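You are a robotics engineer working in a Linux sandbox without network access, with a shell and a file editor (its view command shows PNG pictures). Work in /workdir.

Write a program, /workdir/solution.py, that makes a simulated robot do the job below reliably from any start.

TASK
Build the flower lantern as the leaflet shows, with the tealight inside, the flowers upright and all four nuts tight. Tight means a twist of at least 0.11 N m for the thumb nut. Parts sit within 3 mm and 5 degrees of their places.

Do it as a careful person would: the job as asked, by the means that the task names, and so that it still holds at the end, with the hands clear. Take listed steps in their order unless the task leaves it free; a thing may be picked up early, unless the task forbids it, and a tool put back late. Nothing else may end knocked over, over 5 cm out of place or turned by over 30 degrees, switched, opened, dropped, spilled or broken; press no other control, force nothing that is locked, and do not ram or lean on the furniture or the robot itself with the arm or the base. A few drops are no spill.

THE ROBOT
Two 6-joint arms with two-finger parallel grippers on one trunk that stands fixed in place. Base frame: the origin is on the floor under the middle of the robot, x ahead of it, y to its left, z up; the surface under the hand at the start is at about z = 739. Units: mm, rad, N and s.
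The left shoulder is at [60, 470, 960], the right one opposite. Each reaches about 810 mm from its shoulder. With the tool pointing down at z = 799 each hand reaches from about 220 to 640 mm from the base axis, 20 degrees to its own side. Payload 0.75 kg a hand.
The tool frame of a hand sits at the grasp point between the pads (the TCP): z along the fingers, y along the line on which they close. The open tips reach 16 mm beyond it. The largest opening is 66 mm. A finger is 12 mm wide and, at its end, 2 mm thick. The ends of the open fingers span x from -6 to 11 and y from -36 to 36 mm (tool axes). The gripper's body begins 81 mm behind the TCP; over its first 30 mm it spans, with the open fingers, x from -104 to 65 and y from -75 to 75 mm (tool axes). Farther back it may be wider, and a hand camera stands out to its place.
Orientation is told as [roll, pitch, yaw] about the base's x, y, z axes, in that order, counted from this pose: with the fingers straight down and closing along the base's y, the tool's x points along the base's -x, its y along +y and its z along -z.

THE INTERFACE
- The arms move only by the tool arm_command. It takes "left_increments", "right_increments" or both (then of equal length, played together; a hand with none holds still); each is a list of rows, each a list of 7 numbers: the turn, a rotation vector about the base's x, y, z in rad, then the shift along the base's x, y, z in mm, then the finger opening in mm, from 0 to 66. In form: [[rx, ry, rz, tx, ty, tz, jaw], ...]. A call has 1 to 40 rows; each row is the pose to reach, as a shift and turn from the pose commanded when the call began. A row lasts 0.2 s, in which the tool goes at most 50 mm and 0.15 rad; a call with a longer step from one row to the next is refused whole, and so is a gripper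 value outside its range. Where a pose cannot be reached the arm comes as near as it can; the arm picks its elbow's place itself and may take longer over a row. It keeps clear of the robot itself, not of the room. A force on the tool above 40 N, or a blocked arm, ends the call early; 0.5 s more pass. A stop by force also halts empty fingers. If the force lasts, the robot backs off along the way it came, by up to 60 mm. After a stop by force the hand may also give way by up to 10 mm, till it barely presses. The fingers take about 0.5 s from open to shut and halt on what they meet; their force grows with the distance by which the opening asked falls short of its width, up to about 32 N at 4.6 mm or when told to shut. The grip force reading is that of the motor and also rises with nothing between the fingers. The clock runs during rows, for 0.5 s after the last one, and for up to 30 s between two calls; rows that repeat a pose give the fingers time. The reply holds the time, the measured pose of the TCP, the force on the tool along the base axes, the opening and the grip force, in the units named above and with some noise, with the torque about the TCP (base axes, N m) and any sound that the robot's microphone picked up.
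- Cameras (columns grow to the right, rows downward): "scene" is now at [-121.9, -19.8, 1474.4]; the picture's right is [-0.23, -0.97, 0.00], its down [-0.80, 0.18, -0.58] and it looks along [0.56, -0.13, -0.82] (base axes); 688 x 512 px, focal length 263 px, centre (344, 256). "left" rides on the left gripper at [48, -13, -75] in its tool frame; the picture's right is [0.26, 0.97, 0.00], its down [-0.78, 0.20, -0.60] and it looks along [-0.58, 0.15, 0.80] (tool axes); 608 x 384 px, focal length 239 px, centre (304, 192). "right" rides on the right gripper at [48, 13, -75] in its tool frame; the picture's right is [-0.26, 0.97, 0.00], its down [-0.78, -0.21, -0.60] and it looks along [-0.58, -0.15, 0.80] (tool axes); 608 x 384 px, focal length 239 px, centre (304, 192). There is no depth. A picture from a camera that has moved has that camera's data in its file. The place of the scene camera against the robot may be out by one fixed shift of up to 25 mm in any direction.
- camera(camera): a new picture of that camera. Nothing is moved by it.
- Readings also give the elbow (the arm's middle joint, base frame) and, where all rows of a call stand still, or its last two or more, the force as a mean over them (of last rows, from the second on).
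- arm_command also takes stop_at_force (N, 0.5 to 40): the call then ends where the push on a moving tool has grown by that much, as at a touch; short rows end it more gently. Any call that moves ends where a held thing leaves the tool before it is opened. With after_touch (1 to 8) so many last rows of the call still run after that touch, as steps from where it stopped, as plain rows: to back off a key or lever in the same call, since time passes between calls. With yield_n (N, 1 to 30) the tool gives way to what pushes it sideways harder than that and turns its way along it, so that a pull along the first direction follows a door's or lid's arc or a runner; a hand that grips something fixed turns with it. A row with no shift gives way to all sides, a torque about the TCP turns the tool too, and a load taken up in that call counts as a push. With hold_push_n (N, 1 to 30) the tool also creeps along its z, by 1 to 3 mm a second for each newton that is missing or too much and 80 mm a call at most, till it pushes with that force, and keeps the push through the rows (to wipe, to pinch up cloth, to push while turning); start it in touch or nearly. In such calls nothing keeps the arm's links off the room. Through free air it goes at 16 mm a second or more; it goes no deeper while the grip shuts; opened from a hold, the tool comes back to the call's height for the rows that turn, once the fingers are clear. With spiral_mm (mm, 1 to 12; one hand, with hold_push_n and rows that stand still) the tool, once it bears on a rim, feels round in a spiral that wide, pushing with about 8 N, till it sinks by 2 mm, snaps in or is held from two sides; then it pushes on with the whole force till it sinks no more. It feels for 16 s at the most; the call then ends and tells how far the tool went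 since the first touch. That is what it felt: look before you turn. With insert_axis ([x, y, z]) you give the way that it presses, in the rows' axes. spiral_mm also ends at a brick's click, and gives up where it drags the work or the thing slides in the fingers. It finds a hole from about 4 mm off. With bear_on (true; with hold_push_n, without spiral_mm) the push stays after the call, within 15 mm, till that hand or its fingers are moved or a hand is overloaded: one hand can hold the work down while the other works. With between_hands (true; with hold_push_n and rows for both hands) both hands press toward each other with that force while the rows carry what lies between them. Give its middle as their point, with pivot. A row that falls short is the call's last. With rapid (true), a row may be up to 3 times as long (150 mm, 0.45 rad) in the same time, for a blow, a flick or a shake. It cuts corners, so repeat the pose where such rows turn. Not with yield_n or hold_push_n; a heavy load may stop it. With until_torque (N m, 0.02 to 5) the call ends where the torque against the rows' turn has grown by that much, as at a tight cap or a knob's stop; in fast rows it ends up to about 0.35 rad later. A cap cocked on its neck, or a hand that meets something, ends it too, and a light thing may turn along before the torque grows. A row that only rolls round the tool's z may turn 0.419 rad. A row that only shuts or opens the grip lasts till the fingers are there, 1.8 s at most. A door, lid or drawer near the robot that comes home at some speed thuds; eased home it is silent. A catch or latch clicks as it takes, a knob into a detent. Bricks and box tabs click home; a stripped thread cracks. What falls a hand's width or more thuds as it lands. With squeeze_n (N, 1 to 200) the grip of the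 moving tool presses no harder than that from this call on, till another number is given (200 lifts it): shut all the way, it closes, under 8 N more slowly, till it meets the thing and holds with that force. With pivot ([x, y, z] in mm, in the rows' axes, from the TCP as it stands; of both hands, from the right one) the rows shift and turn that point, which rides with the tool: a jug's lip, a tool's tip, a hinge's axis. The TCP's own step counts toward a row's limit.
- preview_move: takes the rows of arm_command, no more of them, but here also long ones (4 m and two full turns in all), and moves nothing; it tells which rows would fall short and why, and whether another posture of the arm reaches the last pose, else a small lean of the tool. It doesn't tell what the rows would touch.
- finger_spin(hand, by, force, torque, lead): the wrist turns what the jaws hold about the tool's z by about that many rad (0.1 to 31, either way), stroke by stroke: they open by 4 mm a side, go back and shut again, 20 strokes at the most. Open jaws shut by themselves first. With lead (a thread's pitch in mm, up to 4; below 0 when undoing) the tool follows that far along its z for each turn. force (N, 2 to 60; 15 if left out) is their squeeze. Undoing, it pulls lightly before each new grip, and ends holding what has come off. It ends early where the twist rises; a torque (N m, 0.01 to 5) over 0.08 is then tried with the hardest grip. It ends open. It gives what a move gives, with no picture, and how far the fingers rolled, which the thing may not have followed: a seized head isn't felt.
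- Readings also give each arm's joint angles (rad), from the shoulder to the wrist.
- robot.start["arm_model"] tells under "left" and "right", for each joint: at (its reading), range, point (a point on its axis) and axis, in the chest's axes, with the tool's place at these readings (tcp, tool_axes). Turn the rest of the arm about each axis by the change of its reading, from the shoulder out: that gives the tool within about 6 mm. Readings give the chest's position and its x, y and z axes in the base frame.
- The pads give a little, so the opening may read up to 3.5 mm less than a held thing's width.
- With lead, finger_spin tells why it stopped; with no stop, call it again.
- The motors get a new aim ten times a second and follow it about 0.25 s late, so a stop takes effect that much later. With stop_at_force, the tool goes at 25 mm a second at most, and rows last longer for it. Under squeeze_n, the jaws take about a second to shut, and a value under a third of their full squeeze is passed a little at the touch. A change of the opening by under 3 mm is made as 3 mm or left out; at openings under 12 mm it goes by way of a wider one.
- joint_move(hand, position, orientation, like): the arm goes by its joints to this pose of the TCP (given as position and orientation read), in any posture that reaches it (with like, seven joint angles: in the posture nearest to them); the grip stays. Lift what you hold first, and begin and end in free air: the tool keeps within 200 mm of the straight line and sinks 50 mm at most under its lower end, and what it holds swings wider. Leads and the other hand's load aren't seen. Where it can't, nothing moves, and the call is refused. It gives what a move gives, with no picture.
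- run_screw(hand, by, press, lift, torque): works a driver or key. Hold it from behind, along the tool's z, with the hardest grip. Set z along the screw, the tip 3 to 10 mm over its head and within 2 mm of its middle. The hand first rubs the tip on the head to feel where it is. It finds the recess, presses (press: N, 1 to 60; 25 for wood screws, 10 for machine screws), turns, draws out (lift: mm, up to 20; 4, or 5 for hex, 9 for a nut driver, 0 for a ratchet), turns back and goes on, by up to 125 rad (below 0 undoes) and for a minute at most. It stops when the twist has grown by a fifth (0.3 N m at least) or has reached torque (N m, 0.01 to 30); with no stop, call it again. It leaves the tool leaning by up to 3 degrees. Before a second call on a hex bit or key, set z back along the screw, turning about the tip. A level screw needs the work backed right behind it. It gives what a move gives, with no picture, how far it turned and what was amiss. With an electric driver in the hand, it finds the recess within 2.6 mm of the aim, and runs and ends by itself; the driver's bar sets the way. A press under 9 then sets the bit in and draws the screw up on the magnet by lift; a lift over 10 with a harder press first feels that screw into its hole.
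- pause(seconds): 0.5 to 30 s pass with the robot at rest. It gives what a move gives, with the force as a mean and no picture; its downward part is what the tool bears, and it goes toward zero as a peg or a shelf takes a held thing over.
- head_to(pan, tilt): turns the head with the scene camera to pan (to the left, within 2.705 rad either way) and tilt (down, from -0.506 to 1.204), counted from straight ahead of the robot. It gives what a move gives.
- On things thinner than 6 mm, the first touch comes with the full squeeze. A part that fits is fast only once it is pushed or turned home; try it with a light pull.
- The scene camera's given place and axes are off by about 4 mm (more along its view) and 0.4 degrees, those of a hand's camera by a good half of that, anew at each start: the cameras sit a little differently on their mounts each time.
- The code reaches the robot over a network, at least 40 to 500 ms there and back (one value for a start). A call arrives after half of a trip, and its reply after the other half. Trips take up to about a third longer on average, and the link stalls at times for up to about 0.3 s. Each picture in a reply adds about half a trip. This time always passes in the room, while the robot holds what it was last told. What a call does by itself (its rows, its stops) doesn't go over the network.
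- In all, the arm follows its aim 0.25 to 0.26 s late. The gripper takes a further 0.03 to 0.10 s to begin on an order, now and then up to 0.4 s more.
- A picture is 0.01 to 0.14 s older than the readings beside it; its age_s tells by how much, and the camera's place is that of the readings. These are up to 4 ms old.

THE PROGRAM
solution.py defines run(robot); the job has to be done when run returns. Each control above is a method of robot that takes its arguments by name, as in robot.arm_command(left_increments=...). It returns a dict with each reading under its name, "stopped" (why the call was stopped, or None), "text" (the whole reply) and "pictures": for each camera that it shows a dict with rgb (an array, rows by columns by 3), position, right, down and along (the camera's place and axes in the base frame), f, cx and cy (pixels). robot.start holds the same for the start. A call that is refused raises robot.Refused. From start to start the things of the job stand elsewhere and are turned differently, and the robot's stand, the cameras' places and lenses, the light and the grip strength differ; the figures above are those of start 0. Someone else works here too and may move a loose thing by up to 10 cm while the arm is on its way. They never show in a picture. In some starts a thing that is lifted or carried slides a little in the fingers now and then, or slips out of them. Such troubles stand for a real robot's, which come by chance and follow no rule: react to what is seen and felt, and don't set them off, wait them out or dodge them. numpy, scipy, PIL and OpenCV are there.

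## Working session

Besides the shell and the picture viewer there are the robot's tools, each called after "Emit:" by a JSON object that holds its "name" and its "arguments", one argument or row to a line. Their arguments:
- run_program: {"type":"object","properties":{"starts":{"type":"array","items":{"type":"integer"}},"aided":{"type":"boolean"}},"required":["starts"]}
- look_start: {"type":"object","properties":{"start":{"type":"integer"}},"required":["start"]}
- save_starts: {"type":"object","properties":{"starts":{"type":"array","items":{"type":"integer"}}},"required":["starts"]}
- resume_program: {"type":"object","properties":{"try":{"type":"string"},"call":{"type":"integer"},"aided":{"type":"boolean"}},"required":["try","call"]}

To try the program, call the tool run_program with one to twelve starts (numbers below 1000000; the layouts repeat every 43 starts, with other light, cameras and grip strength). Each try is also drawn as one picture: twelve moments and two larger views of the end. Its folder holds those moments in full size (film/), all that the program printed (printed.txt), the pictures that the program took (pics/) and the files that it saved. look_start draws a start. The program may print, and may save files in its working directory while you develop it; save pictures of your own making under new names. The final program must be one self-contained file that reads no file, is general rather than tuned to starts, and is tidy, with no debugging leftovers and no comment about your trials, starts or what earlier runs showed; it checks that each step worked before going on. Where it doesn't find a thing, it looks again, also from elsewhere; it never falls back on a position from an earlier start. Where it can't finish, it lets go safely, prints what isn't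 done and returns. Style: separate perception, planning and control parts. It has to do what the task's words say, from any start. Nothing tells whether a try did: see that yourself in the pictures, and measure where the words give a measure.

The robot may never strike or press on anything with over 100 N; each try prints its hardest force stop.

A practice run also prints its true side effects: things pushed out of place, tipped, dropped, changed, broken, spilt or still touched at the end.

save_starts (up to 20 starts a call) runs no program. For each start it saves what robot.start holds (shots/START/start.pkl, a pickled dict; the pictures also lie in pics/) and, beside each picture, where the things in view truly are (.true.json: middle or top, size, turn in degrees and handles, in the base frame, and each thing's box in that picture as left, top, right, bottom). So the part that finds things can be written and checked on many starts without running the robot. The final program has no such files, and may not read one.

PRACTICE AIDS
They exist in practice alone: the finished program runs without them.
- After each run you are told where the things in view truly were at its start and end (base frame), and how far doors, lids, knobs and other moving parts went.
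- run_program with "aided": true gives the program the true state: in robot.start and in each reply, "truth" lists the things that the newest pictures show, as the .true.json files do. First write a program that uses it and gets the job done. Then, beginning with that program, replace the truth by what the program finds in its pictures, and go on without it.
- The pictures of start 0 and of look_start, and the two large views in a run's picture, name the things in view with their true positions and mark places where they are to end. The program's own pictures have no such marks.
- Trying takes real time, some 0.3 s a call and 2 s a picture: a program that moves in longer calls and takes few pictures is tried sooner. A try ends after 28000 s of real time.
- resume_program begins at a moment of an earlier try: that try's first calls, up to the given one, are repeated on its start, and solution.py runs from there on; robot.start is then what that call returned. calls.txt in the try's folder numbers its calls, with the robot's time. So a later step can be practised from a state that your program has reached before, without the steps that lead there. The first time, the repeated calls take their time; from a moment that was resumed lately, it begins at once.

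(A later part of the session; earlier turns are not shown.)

```bash
cd /workdir; ls; wc -l dev/p*.py solution.py
```

```text
dev
keep036
keep038
keep039
keep040
keep041
old
pics
runs
shots
solution.py
start0
   199 dev/p1_basics.py
   203 dev/p2_shapes.py
   182 dev/p3_calib.py
   218 dev/p4_fit.py
   124 dev/p5_world.py
   258 dev/p5z_find.py
   482 dev/p6_plan.py
   176 dev/p7_arm.py
   569 dev/p8_skills.py
   201 dev/p9_task.py
    72 dev/plansim.py
     6 dev/ps.py
  2526 solution.py
  5216 total
```

```bash
cd /workdir; cat dev/p8_skills.py
```

```text
# ======================================================================================
# Control: the hands' skills
# ======================================================================================

PARKED = {side: pose((260, 440 * sign, 1000), POINTING_DOWN) for side, sign in SIDES.items()}
# From where the left hand surveys the bench (x, y, z, roll, pitch, yaw); the right one mirrors it.
SURVEY = ((240, 370, 1000, 0.1, 0.3, 0.2), (330, 330, 1000, 0, 0.2, -0.2), (430, 340, 980, 0.1, -0.1, 0.6),
          (530, 300, 965, 0, -0.35, -0.3), (510, 210, 975, 0.15, -0.3, 0.5), (520, 150, 965, -0.35, -0.4, -0.9),
          (430, 130, 990, -0.35, -0.1, -1.6), (400, 200, 950, 0.05, 0.15, -2.3), (290, 130, 1020, -0.25, 0.1, -1.2),
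          (250, 130, 980, -0.1, 0.15, -0.3), (350, 150, 950, 0.2, -0.2, 0.5), (450, 140, 950, -0.15, -0.25, 0.0),
          (400, 300, 1010, 0, 0.1, 2.0))
# The aim is off by these shifts in turn, where a part doesn't go in at once.
SEARCH = np.vstack([np.zeros((2, 3)), 1.2 * ring_directions(4), 2.2 * ring_directions(6) @ rot_z(0.5), 3.2 * ring_directions(6)])
STROKE = 2.7          # the wrist rolls from minus to plus this angle
FREE_RUN = 35.5       # a nut turns at least this far from the start of its thread before it meets the roof
FIRST_GAP = 4.8       # between a nut and the roof after the first stroke
NUT_OPENING = 33.0
GENTLE_SQUEEZE, FULL_SQUEEZE = 12.0, 200.0  # in N; the tealight's shell is thin
TIGHT = 0.19          # the twist, in N m, to which the nuts are tightened; the wrist's friction is part of it


class Hand:
    """An arm that takes, carries and puts the bench's parts."""

    def __init__(self, arm, planner):
        self.arm, self.side, self.planner, self.bench = arm, arm.side, planner, planner.bench
        self.part = self.grip = self.held = None  # what it holds, how, and at which pose in the tool's frame
        self.goal = None                          # the pose, in the base's frame, at which that is to sit
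        self.view = None

    # ---- moving and looking

    def load(self):
        return np.zeros((0, 3)) if self.part is None else apply(self.held, self.part.shape.skin[::7])

    def aloft(self, T):
        return self.planner.aloft(self.side, T, self.load())

    def travel(self, T):
        self.arm.follow(self.planner.way(self.side, self.arm.tool, T, self.load()))
        self.carry()

    def park(self):
        if np.linalg.norm(difference(self.arm.tool, PARKED[self.side])[:3]) > 40:
            self.travel(self.aloft(PARKED[self.side]))

    def carry(self):
        if self.part is not None:
            self.part.pose = self.arm.tool @ self.held

    def look(self):
        self.carry()
        self.view = self.arm.look()
        return self.view

    def survey(self, variant):
        """Views of this hand's half of the bench; each variant looks from somewhat elsewhere."""
        sign, views = SIDES[self.side], []
        if self.part is None:
            self.arm.jaw = FULL_OPENING
        for x, y, z, roll, pitch, yaw in SURVEY:
            place = np.array([x, y * sign, z]) + min(variant, 1) * rot_z(2.4 * variant) @ (35, 0, 0)
            self.travel(self.aloft(pose(place, tool_axes(roll * sign, pitch, yaw * sign + 0.3 * np.sin(variant)))))
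            views.append(self.look())
            if self.part is not None:
                self.view.free = self.view.uncovered(self.load())
        self.park()
        return views

    def locate(self, part, shift=3.0):
        """Corrects, by the last view, the pose of a part that stands on the bench."""
        if part is self.bench.base:
            return self.locate_lantern(shift)
        on_edge = -2 < self.bench.beyond_edge(part.pose[:3, 3]) < part.shape.radius
        flat = not on_edge and tilt_of(part.pose) < (0.1 if part.shape.turns or part in self.bench.fallen() else 0.5)
        lean = 0.003 if flat else 0.03 if part.shape.turns else 0.05
        spread = spread_of([shift, shift, 0.5 if flat else 0.9], [lean, lean, shift / max(part.shape.radius, 40)])
        if part.shape is PANE:
            fit = fit_racked(part.pose, shift, [self.view], self.bench.others(part))
        else:
            fit = fit_shape(part.shape, levelled(part.pose) if flat else part.pose, spread, [self.view], self.bench.others(part))
        log("   locate", part.shape.name, txt(fit.pose), mm(difference(fit.pose, part.pose)), "%.2f %d" % (fit.support, fit.seen))
        debug(self.view, part.shape, fit.pose, self.bench.others(part), False, (), fit.support)
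        if fit.seen > 60:
            if fit.support < (0.35 if np.linalg.norm((fit.pose - part.pose)[:3, 3]) < shift else 0.5):
                raise Trouble(f"the {part.shape.name} is not where it was")
            part.pose = fit.pose

    def locate_lantern(self, shift, pivot=None, swing=0.0):
        """Corrects the lantern's pose by the last view; it may have swung about a pivot.
        The little that shows past the held roof only serves as a check."""
        bench = self.bench
        guesses = swung(bench.base.pose, bench.base.pose[:3, 3] if pivot is None else pivot, swing)
        fit = fit_lantern(guesses, spread_of([shift, shift, max(0.5, shift / 4)], [0.003, 0.003, shift / 80]), [self.view], bench)
        debug(self.view, BASE, fit.pose, bench.others(*bench.lantern()), False, bench.riders(), fit.support)
        if fit.seen > 200 and fit.support <= 0.4:
            raise Trouble("the lantern is not where it was")
        hidden = self.part is not None and self.part.shape is ROOF
        plainly_moved = fit.seen >= 400 and np.linalg.norm((fit.pose - bench.base.pose)[:2, 3]) >= 5
        if fit.support > 0.4 and fit.seen > 60 and (plainly_moved or not hidden):
            bench.move_base(fit.pose)

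    def squared(self, held):
        """A pose in the tool's frame without what the pads don't allow."""
        axes, shape = held[:3, :3], self.part.shape
        point = apply(held, self.grip.point) * [1, 0, 1]
        axes = turn_between(axes[:, 2], unit(axes[:, 2] * [1, 0, 1])) @ axes
        if shape in (POST, PANE):
            axes = axes @ rot_z(-wrap(np.arctan2(axes[1, 0], axes[1, 1]), np.pi))
        return pose(point, axes) @ pose(-self.grip.point)

    def feel_held(self, pivoted=False):
        """Looks how the held part lies between the pads."""
        fit = fit_held(self.part.shape, self.squared(self.held), self.look(), pivoted)
        log("   held", mm(difference(fit.pose, self.held)), "%.2f %d" % (fit.support, fit.seen))
        debug(self.view, self.part.shape, fit.pose, (), True, (), fit.support)
        if fit.support < (0.22 if self.part.shape is NUT else 0.35) or not self.holds(self.grip.width):
            raise Trouble(f"the {self.part.shape.name} isn't seen between the fingers")
        self.hold_at(fit.pose)

    def hold_at(self, held):
        """Notes the held part's pose in the tool's frame, and which grip that is if a nut has turned."""
        self.held = held
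        if self.part.shape is NUT and held[:3, 2] @ self.grip.held[:3, 2] < 0.98:
            self.grip = max(GRIPS[NUT], key=lambda grip: held[:3, 2] @ grip.held[:3, 2])
        self.carry()

    # ---- taking and putting

    def holds(self, width):
        return -max(3.8, 0.15 * width) < self.arm.opening - width < 1.5 and self.arm.opening > 1.2

    def shut_on(self, shape, width):
        self.arm.set_jaw(0, squeeze_n=GENTLE_SQUEEZE if shape is TEALIGHT else FULL_SQUEEZE)
        log("   width", self.arm.opening)
        if not self.holds(width):
            raise Trouble(f"the grip missed the {shape.name}")

    def grasp(self, part, grip, tool):
        """Looks at the part from near and shuts the fingers on it; returns where the tool was to be for that."""
        arm, in_part, middle = self.arm, inverse(part.pose) @ tool, part.middle
        arm.jaw = grip.opening
        self.travel(backed(tool, STAND_OFF))
        self.look()
        self.locate(part)
        ideal = part.pose @ in_part
        may_turn = part.shape.turns or self.planner.clearance(ideal, grip.opening, self.planner.obstacles(part)) > 1.5
        tool = ideal if may_turn else shifted(tool, part.middle - middle)
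        arm.line(backed(tool, 22))
        arm.line(backed(tool, 5), 60)
        arm.settle(tool, across=1.0, along=1.0, angle=0.02, tries=6)
        log("   at grip", mm(arm.miss(tool, (0, 0, 0))))
        self.shut_on(part.shape, grip.width)
        return ideal

    def take(self, part, grip):
        arm = self.arm
        tool = self.grasp(part, grip, self.planner.taking(self.side, part, grip, self.planner.obstacles(part))[1])
        self.part, self.grip = part, grip
        self.held = self.squared(inverse(arm.tool) @ tool @ grip.held)
        into = np.kron(np.eye(2), arm.tool[:3, :3].T)
        spread = into @ spread_of([1.5, 1.5, 0.5], [0.005, 0.005, 0.02]) @ into.T
        fit = fit_shape(part.shape, self.held, spread, [self.look()], self.bench.others(part), held=True)
        log("   gripped", mm(difference(fit.pose, self.held)), "%.2f %d" % (fit.support, fit.seen))
        self.held, gripped = fit.pose, self.view
        arm.line(raised(arm.tool, LIFT), 60)
        self.feel_held()
        if part.shape is NUT:
            reversal = signs_of_reversal(gripped, gripped.tool @ fit.pose) + signs_of_reversal(self.view, part.pose)
            log("   reversal %.2f" % reversal)
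            if reversal > 0:
                self.hold_at(self.held @ pose(UP * NUT_HEIGHT, rot_y(np.pi)))

    def press(self, T, depth):
        """Goes down to depth below T, or bears on what is in the way; returns how far above T the tool then is."""
        self.arm.line(raised(T, -depth), 20, bearing=True)
        self.carry()
        return self.arm.tool[2, 3] - T[2, 3]

    def let_go(self):
        self.arm.relax()
        self.carry()
        self.arm.set_jaw(self.arm.opening + 1 + RELEASE)
        self.part = None
        self.arm.line(self.planner.drawn_in(self.side, raised(self.arm.tool, STAND_OFF)), 60)

    def ways_held(self):
        """The poses in the tool's frame to plan with: as the part is held and, if that is near enough, as it was to be."""
        off = difference(*(held @ pose(self.grip.point) for held in (self.held, self.grip.held)))
        return [self.held, self.grip.held][:2 if np.linalg.norm(off[:3]) < 5 and np.linalg.norm(off[3:]) < 0.1 else 1]

    def placing(self, places, lift=LIFT):
        """The pose in which the held part is best let go on one of the places, or None."""
        obstacles = self.planner.obstacles(self.part)
        for held in self.ways_held():
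            tool = self.planner.putting(self.side, self.part.shape, places, held, self.grip.width, obstacles, lift)[1]
            if tool is not None:
                return tool @ held

    def seating(self, seat):
        return self.placing([self.bench.seat_pose(self.part.shape, seat)], ENTRY[self.part.shape] + 12)

    def put(self, places):
        """Stands the held part on the best of the places."""
        part, place = self.part, self.placing(places)
        if place is None:
            raise Trouble(f"the {part.shape.name} can't be put down as it is held")
        tipped = tilt_of(place) > 0.1
        self.travel(raised(place @ inverse(self.held), LIFT + 5))
        self.feel_held()
        self.arm.line(raised(place @ inverse(self.held), 8), 60)
        left = self.press(place @ inverse(self.held), 4)
        log("   put", "%.1f" % left, self.arm.force)
        if left > 4:
            raise Trouble(f"something is in the way of the {part.shape.name}")
        self.let_go()
        part.pose = at_rest(part, places[0][2, 3])
        self.look()
        self.locate(part, 5.0 if tipped else 2.0)

    def lay_down(self):
        """Lowers the held part, however it lies between the pads, on a roomy place and lets go."""
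        places, crowding = self.planner.spots(self.part.shape, self.planner.obstacles(self.part))
        height = max(FINGERTIP, self.load()[:, 2].max())
        place = places[np.argmin(crowding + stretch_cost(self.planner.stretch(self.side, places + UP * (height + Kinematics.HAND + LIFT))))]
        self.travel(pose(place + UP * (height + LIFT), POINTING_DOWN))
        self.press(pose(place + UP * height, POINTING_DOWN), 4)
        self.let_go()

    def drag(self, grip, route):
        """Slides the lantern over the board, by each of the route's shifts in turn, watching how it swings."""
        arm, bench = self.arm, self.bench
        tool = self.grasp(bench.base, grip, bench.base.pose @ grip.tool)
        handle, may_tip = apply(bench.base.pose, grip.point), grip.point[2] > TIPPING_HEIGHT
        in_tool, start, origin, sink = apply(inverse(tool), handle), arm.tool, bench.base.pose[:3, 3], 1.5
        bench.move_base(shifted(bench.base.pose, (apply(start, in_tool) - handle) * [1, 1, 0]))
        for shift in route[1:]:
            step = (origin + shift - bench.base.pose[:3, 3]) * [1, 1, 0]
            goal = shifted(arm.tool, apply(trailing(bench.base.pose, grip, step), grip.point) - apply(bench.base.pose, grip.point))
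            goal = pose([*goal[:2, 3], start[2, 3] - sink], start[:3, :3])
            if self.planner.stretch(self.side, wrists(goal)) > WRIST_REACH + 5:
                break
            before = arm.tool
            arm.line(goal, 60, bearing=True)
            rise = arm.tool[2, 3] - start[2, 3]
            if may_tip and rise > 6.5:
                arm.line(before, 25, bearing=True)
                break
            sink = np.clip(sink + rise - 0.4, 1, 3 if may_tip else 8)  # the pull makes the soft arm ride up
            T, handle = trailing(bench.base.pose, grip, step), apply(arm.tool, in_tool)
            bench.move_base(shifted(T, (handle - apply(T, grip.point)) * [1, 1, 0]))
            log("   drag", mm(arm.miss(goal, (0, 0, 0))), arm.force, arm.opening, "rise %.1f sink %.1f" % (arm.tool[2, 3] - start[2, 3], sink))
            if grip.width == ROD_WIDTH:
                self.look()
                self.locate_lantern(3.0, handle, 0.4)
        left = self.press(pose([*arm.tool[:2, 3], start[2, 3]], arm.tool[:3, :3]), 4)
        log("   dragged %.1f" % left)
        if left > 3.8 and grip.width == POST_WIDTH and not bench.built(PANE):
            self.keep_post(grip)
            raise Trouble("the post by which the lantern was dragged has left its pocket")
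        self.let_go()
        self.look()
        self.locate_lantern(5.0, handle, 0.4)

    def keep_post(self, handle):
        """From now on, counts the post that served as a handle as a part that is held."""
        self.part = min(self.bench.built(POST), key=lambda post: np.linalg.norm(post.middle - self.arm.tool[:3, 3]))
        self.grip = min(GRIPS[POST], key=lambda grip: abs(grip.tilt - handle.tilt))
        self.part.seat, self.held = None, self.grip.held @ pose(UP * (POCKET_FLOOR + self.grip.point[2] - handle.point[2]))

    def withdraw(self):
        """Gets clear after some trouble, with the part only if that is still held."""
< truncated lines 275-284 >
...ing

    def aim(self, height):
        """The tool's pose with the held part at a height over its seat."""
        base = self.bench.base.pose
        return pose(apply(base, self.goal[:3, 3] + UP * height), rot_z(yaw_of(base)) @ self.goal[:3, :3]) @ inverse(self.held)

    def inspect(self, shape, seat, grip):
        """Finds the lantern with the empty hand, from where it is going to build in a part."""
        self.arm.jaw = FULL_OPENING
        self.travel(self.aloft(self.planner.building(self.side, shape, seat, grip.held, grip.width, self.planner.obstacles())[1]))
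        self.look()
        self.locate_lantern(7.0)

    def viewpoint(self, near):
        """A pose level with near from which the camera shows the lantern well."""
        group, best = self.bench.lantern(), (-np.inf, near)
        for shift in np.vstack([np.zeros(3), *(radius * ring_directions(8) for radius in (45, 90, 135))]):
            T = shifted(near, shift)
            if 800 - 3 * np.linalg.norm(shift) > best[0] and self.planner.stretch(self.side, wrists(T)) < WRIST_REACH:
                others = [*self.bench.others(*group, self.part), Part(self.part.shape, T @ self.held)]
                length = np.minimum(group_edges(group, np.eye(4), self.view.moved_to(T), others, False)[4], 3).sum()
                best = max(best, (min(length, 800) - 3 * np.linalg.norm(shift), T), key=lambda pair: pair[0])
        return best[1]

    def bring(self, seat):
        """Brings the held part near a seat and finds how the two lie."""
        bench, shape = self.bench, self.part.shape
        if shape is NUT:
            self.square_nut()
        place = self.seating(seat)
        if place is None:
            raise Trouble(f"the {shape.name} can't be built in as it is held")
        axes = (inverse(bench.base.pose) @ place)[:3, :3]
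        self.goal = pose(SEATS[shape][seat][:3, 3], axes)
        if shape is NUT:
            self.goal[:3, :3] = rot_z(self.arm.postures([place @ inverse(self.held)])[0][5] + STROKE) @ axes
        self.travel(self.viewpoint(self.aloft(self.aim(ENTRY[shape] + 12))))
        self.feel_held()
        self.locate_lantern(4.0)

    def hover(self, entry, offset, pivoted):
        """Sets the held part just over the height at which something guides it to its seat; returns the
        tool's pose at the touch."""
        arm, guided = self.arm, entry < ENTRY[self.part.shape]
        arm.line(self.aim(entry + 6), 25, guided)
        self.feel_held(pivoted)
        self.locate_lantern(1.5)
        over = shifted(self.aim(entry + 3), offset)
        arm.line(over, 20, guided)
        arm.settle(over, self.held[:3, 3], across=0.7, tries=3, bearing=guided)
        log("   above", mm(arm.miss(over, self.held[:3, 3])), arm.force, arm.bias * 1e3)
        return raised(over, -3)

    def went_straight(self, entry):
        """Whether the held part is seen to be in its guides, and not just to have turned or slid between the pads."""
        before = self.held
        self.feel_held(True)
        turn = np.linalg.norm(difference(self.held, before)[3:])
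        log("   straight %.3f %.1f" % (turn, self.arm.tool[2, 3] - self.aim(entry)[2, 3]))
        return turn < 0.045 and self.arm.tool[2, 3] < self.aim(entry)[2, 3] - 2.5

    def feed(self, entry, offsets):
        """Sets the held part into what guides it from a height over its seat on, searching if it lands on the rim."""
        for k, offset in enumerate(offsets):
            left = self.press(self.hover(entry, offset, k > 0), 7)
            log("   in %.1f" % left, self.arm.force)
            if left < -3.7 and (self.arm.force[2] < 9 or entry < 10) and (self.part.shape is not PANE or self.went_straight(entry)):
                return
            if self.part.shape is ROOF and left > 1:  # the rods are higher than they seemed
                self.bench.move_base(raised(self.bench.base.pose, min(left - 1, 4)))
            self.arm.line(self.aim(entry + 11), 30, bearing=True)
        raise Trouble(f"the {self.part.shape.name} doesn't go in")

    def lower(self):
        """Leads the held part down to its seat."""
        arm, shape = self.arm, self.part.shape
        if ENTRY[shape] > 30:
            if any(self.press(self.aim(ENTRY[shape] - depth), 0) > 5 for depth in (17, 29)):
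                raise Trouble(f"the {shape.name} jams")
            arm.line(self.aim(18), 45, bearing=True)
            log("   down", mm(arm.miss(self.aim(18), self.held[:3, 3])), arm.force)
        if shape is POST:
            self.feed(BASE_TOP - POCKET_FLOOR, 0.6 * SEARCH[:12])
        for depth in (4, 6, 8):
            left = self.press(self.aim(0), depth)
            log("   seat %.1f" % left, arm.force)
            if left < (2.0 if depth < 8 else 3.6):
                return
            arm.line(raised(arm.tool, 6), 30, bearing=True)
        raise Trouble(f"the {shape.name} doesn't go home")

    def build(self, seat):
        """Builds in the held part."""
        part, bench = self.part, self.bench
        self.bring(seat)
        if part.shape is NUT:
            return self.screw_on(seat)
        self.travel(self.aim(ENTRY[part.shape] + 16))
        self.feed(ENTRY[part.shape], SEARCH)
        self.lower()
        self.let_go()
        part.seat, part.pose = seat, bench.seat_pose(part.shape, seat)
        try:
            self.look()
            self.locate_lantern(2.0)
            seen = look_at_seat(part.shape, seat, [self.view], bench, bench.others(part), 0.4, 9.0)
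            if seen is None or seen.seat is None:
                raise Trouble(f"the {part.shape.name} doesn't sit in its place")
        except Trouble:
            part.seat = None
            raise

    # ---- the nuts

    def square_nut(self):
        """Takes the held nut to lie exactly along the tool, unless it was seen to have tipped."""
        if self.grip not in BUILDING_GRIPS[NUT]:
            raise Trouble("the nut has tipped between the fingers")
        self.held = pose(self.held[:3, 3], self.grip.held[:3, :3])

    def sight_rod(self, seat):
        """Corrects the lantern's place by a rod's tip, seen from two sides past the held nut: the roof has play."""
        bench = self.bench
        self.travel(self.planner.drawn_in(self.side, self.aim(ENTRY[NUT] + 35)) @ pose(axes=rot_z(np.pi)))
        views = [self.look()]
        self.arm.roll(-np.pi)
        views.append(self.look())
        for view in views:
            view.free = view.uncovered(self.load(), margin=2)
        self.locate_lantern(1.5)
        tip = bench.base.pose @ pose(ROD_PLACES[seat] + UP * (ROD_TOP - ROD_TIP.height))
        fit = fit_shape(ROD_TIP, tip, spread_of(1.3, 1e-4), views)
        log("   tip", mm(difference(fit.pose, tip))[:3], "%.2f %d" % (fit.support, fit.seen), *[(fit_shape(ROD_TIP, tip, spread_of([1.3, 1.3, 0.01], 1e-4), [v]).pose - tip)[:2, 3] for v in views])
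        debug(self.view, ROD_TIP, fit.pose, (), False, (), fit.support)
        if fit.support < 0.35:
            raise Trouble("the rod's tip isn't seen")
        bench.move_base(shifted(bench.base.pose, (fit.pose - tip)[:3, 3] * [1, 1, 0]))

    def line_up(self, offset):
        """Sets the held nut just over its rod; returns the tool's pose at the touch. The aim has to be true:
        the jolt with which the thread takes a nut that is held aside can throw a post out of its pocket."""
        arm = self.arm
        for _ in range(5):
            arm.line(self.aim(ENTRY[NUT] + 10), 50)
            self.feel_held()
            self.square_nut()
            over = shifted(self.aim(ENTRY[NUT] + 3.5), offset)
            arm.line(raised(over, 0.5), 20)
            arm.settle(over, self.held[:3, 3], across=0.6, along=2.0, tries=4)
            log("   above", mm(arm.miss(over, self.held[:3, 3])), arm.force, self.held[:3, 3])
            if np.hypot(*arm.miss(over, self.held[:3, 3])[:2]) < 0.8:
                return raised(over, -3.5)
        raise Trouble("the nut can't be lined up with its rod")

    def seems_on_rod(self, seat):
        beside, over = nut_from_seat(self.part, seat, self.view, self.bench)
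        return beside < 2.8 and over < ENTRY[NUT] - 1.2

    def has_caught(self, seat, before):
        """Whether the thread has taken the held nut. The rod then darkens the bore, which had the brightness before;
        if neither that nor the nut's place tells, a light pull does."""
        arm, start = self.arm, self.arm.tool
        self.feel_held()
        log("   height %.1f" % (self.part.pose[2, 3] - self.bench.seat_pose(NUT, seat)[2, 3]), "bore %.2f" % (bore_brightness(self.view, self.part.pose) / before))
        if self.grip not in BUILDING_GRIPS[NUT]:
            return False
        if bore_brightness(self.view, self.part.pose) < 0.55 * before or self.seems_on_rod(seat):
            return True
        arm.line(raised(start, 6), 20, bearing=True)
        self.feel_held()
        log("   pulled %.1f" % (arm.tool[2, 3] - start[2, 3]))
        if not self.seems_on_rod(seat):
            return False
        arm.line(start, 20, bearing=True)
        return True

    def screw_on(self, seat):
        """Starts the held nut on its rod, and screws it down."""
        arm, nut = self.arm, self.part
        for offset in 0.7 * SEARCH[:6]:
            self.square_nut()
            self.sight_rod(seat)
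            touch = self.line_up(offset)
            brightness = bore_brightness(self.view, self.view.tool @ self.held)
            self.press(touch, 6)
            log("   on rod", arm.tool[2, 3] - touch[2, 3], arm.force)
            turned = STROKE - arm.joints[5]
            arm.roll(turned)
            arm.relax()
            if self.has_caught(seat, brightness):
                self.part, nut.seat, nut.pose = None, seat, raised(self.bench.seat_pose(NUT, seat), FIRST_GAP)
                return self.screw_down(nut, turned)
            arm.roll(-STROKE - arm.joints[5], sink=-1.0)
            arm.line(raised(arm.tool, 14), 30, bearing=True)
        raise Trouble("the nut doesn't go on its rod")

    def over_nut(self, nut, axes):
        """The tool's pose to turn a nut, with the fingertips clear of the roof."""
        plate = self.bench.seat_pose(NUT, nut.seat)[2, 3]
        return pose([*nut.pose[:2, 3], max(plate + 4.5, nut.pose[2, 3] + 2) + FINGERTIP], axes)

    def return_to(self, nut):
        """Brings the open fingers round a nut that is on its rod."""
        grip = BUILDING_GRIPS[NUT][0]
        tool = self.planner.building(self.side, NUT, nut.seat, grip.held, grip.width, self.planner.obstacles(nut))[1]
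        axes = rot_z(self.arm.postures([tool])[0][5] - STROKE) @ tool[:3, :3]
        self.arm.jaw = NUT_OPENING
        self.travel(raised(self.over_nut(nut, axes), 25))
        self.look()
        self.locate_lantern(3.0)
        self.arm.line(raised(self.over_nut(nut, axes), 14), 30)
        self.arm.settle(raised(self.over_nut(nut, axes), 10), across=1.0)
        self.arm.line(raised(self.over_nut(nut, axes), 2), 30)

    def regrip(self, nut, just_started):
        """Opens, rolls back, sees that the nut is on its rod, and shuts on it again. A nut that has just been started
        tells the roof's height. The hand is raised only where it has to be: it would go on rising in the stroke."""
        arm, bench = self.arm, self.bench
        arm.set_jaw(NUT_OPENING)
        low = bench.seat_pose(NUT, nut.seat)[2, 3] + 2.5 + FINGERTIP - arm.tool[2, 3]
        if low > 0:
            arm.line(raised(arm.tool, low + 2), 20)
            log("   lifted %.1f" % low, arm.tool[2, 3])
        views = [self.look()]
        arm.roll(-STROKE - arm.joints[5])
        fit = fit_nut_on_rod(nut.pose, [*views, self.look()], bench.others(nut))
        gap = fit.pose[2, 3] - bench.seat_pose(NUT, nut.seat)[2, 3]
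        log("   nut gap %.2f" % gap, mm(difference(fit.pose, nut.pose))[:3], "%.2f" % fit.support, apply(inverse(arm.tool), fit.pose[:3, 3]))
        debug(self.view, NUT, fit.pose, (), False, (), fit.support)
        if fit.support < 0.4 or just_started and gap < 1.0:  # so low, it lies beside the rod
            raise Trouble("the nut isn't seen on its rod")
        bench.move_base(shifted(bench.base.pose, [*(fit.pose - nut.pose)[:2, 3], 0.7 * (gap - FIRST_GAP) * just_started]))
        nut.pose = levelled(fit.pose)
        tool = self.over_nut(nut, rot_z(yaw_of(arm.tool @ pose(axes=POINTING_DOWN))) @ POINTING_DOWN)
        room = tool[2, 3] - FINGERTIP - bench.seat_pose(NUT, nut.seat)[2, 3] - 3
        miss = arm.miss(tool, (0, 0, 12))
        if np.hypot(*miss[:2]) > 1.5 or not -1.5 < miss[2] < room + 1.2 or np.hypot(*miss[3:5]) > 0.025:
            arm.settle(tool, (0, 0, 12), across=1.0, along=1.2, angle=0.016, tries=6, under=room)
            log("   settled", mm(miss), mm(arm.miss(tool, (0, 0, 12))))
        self.shut_on(NUT, 2 * NUT_RADIUS)

    def stroke(self, free):
        """Turns the gripped nut, briskly by as much as it is known to run free and then step by step,
        till it resists or the wrist's stroke ends; tells whether it resists."""
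        arm = self.arm
        if free > 0.3 and arm.roll(min(free, STROKE - arm.joints[5]), until_torque=0.12):
            return True
        while arm.joints[5] < STROKE - 0.1:
            arm.roll(0.15)
            log("   step q6 %.2f" % arm.joints[5], "%.2f" % arm.twist, arm.force)
            if arm.twist > 0.095:
                return True
        return False

    def tighten(self):
        """Twists the gripped nut, pressing on it so that the lantern doesn't turn along; tells whether it is tight."""
        arm, twists = self.arm, [0.0]
        for k in range(14):
            arm.roll(0.025, sink=0.7 * (k < 8))
            twists.append(arm.twist)
            log("   more q6 %.2f" % arm.joints[5], "%.2f" % arm.twist, arm.force)
            if min(twists[-2:]) > TIGHT or (k > 2 and max(twists[-3:]) < 0.07) or arm.joints[5] > STROKE + 0.25:
                break
        return min(twists[-2:]) > TIGHT or np.median(twists[-5:]) > 0.8 * TIGHT

    def screw_down(self, nut, turned=None):
        """Screws down a nut round which the fingers are, and which has been turned by that much, if that is known."""
        arm, resisted = self.arm, False
        for _ in range(14):
            self.regrip(nut, turned is not None and turned < 3 * STROKE)
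            begin = arm.joints[5]
            resisted = self.stroke(0.0 if resisted or turned is None else FREE_RUN - turned)
            nut.tight = resisted and self.tighten()
            if turned is not None:
                turned += arm.joints[5] - begin
            log("   turned", turned, arm.twist, arm.force, nut.tight)
            if nut.tight:
                break
            arm.relax()
            nut.pose = raised(nut.pose, -0.6)
        self.let_go()
        self.look()
        self.locate_lantern(4.0, nut.pose[:3, 3], 0.75)
        if not nut.tight:
            raise Trouble("the nut doesn't get tight")
```

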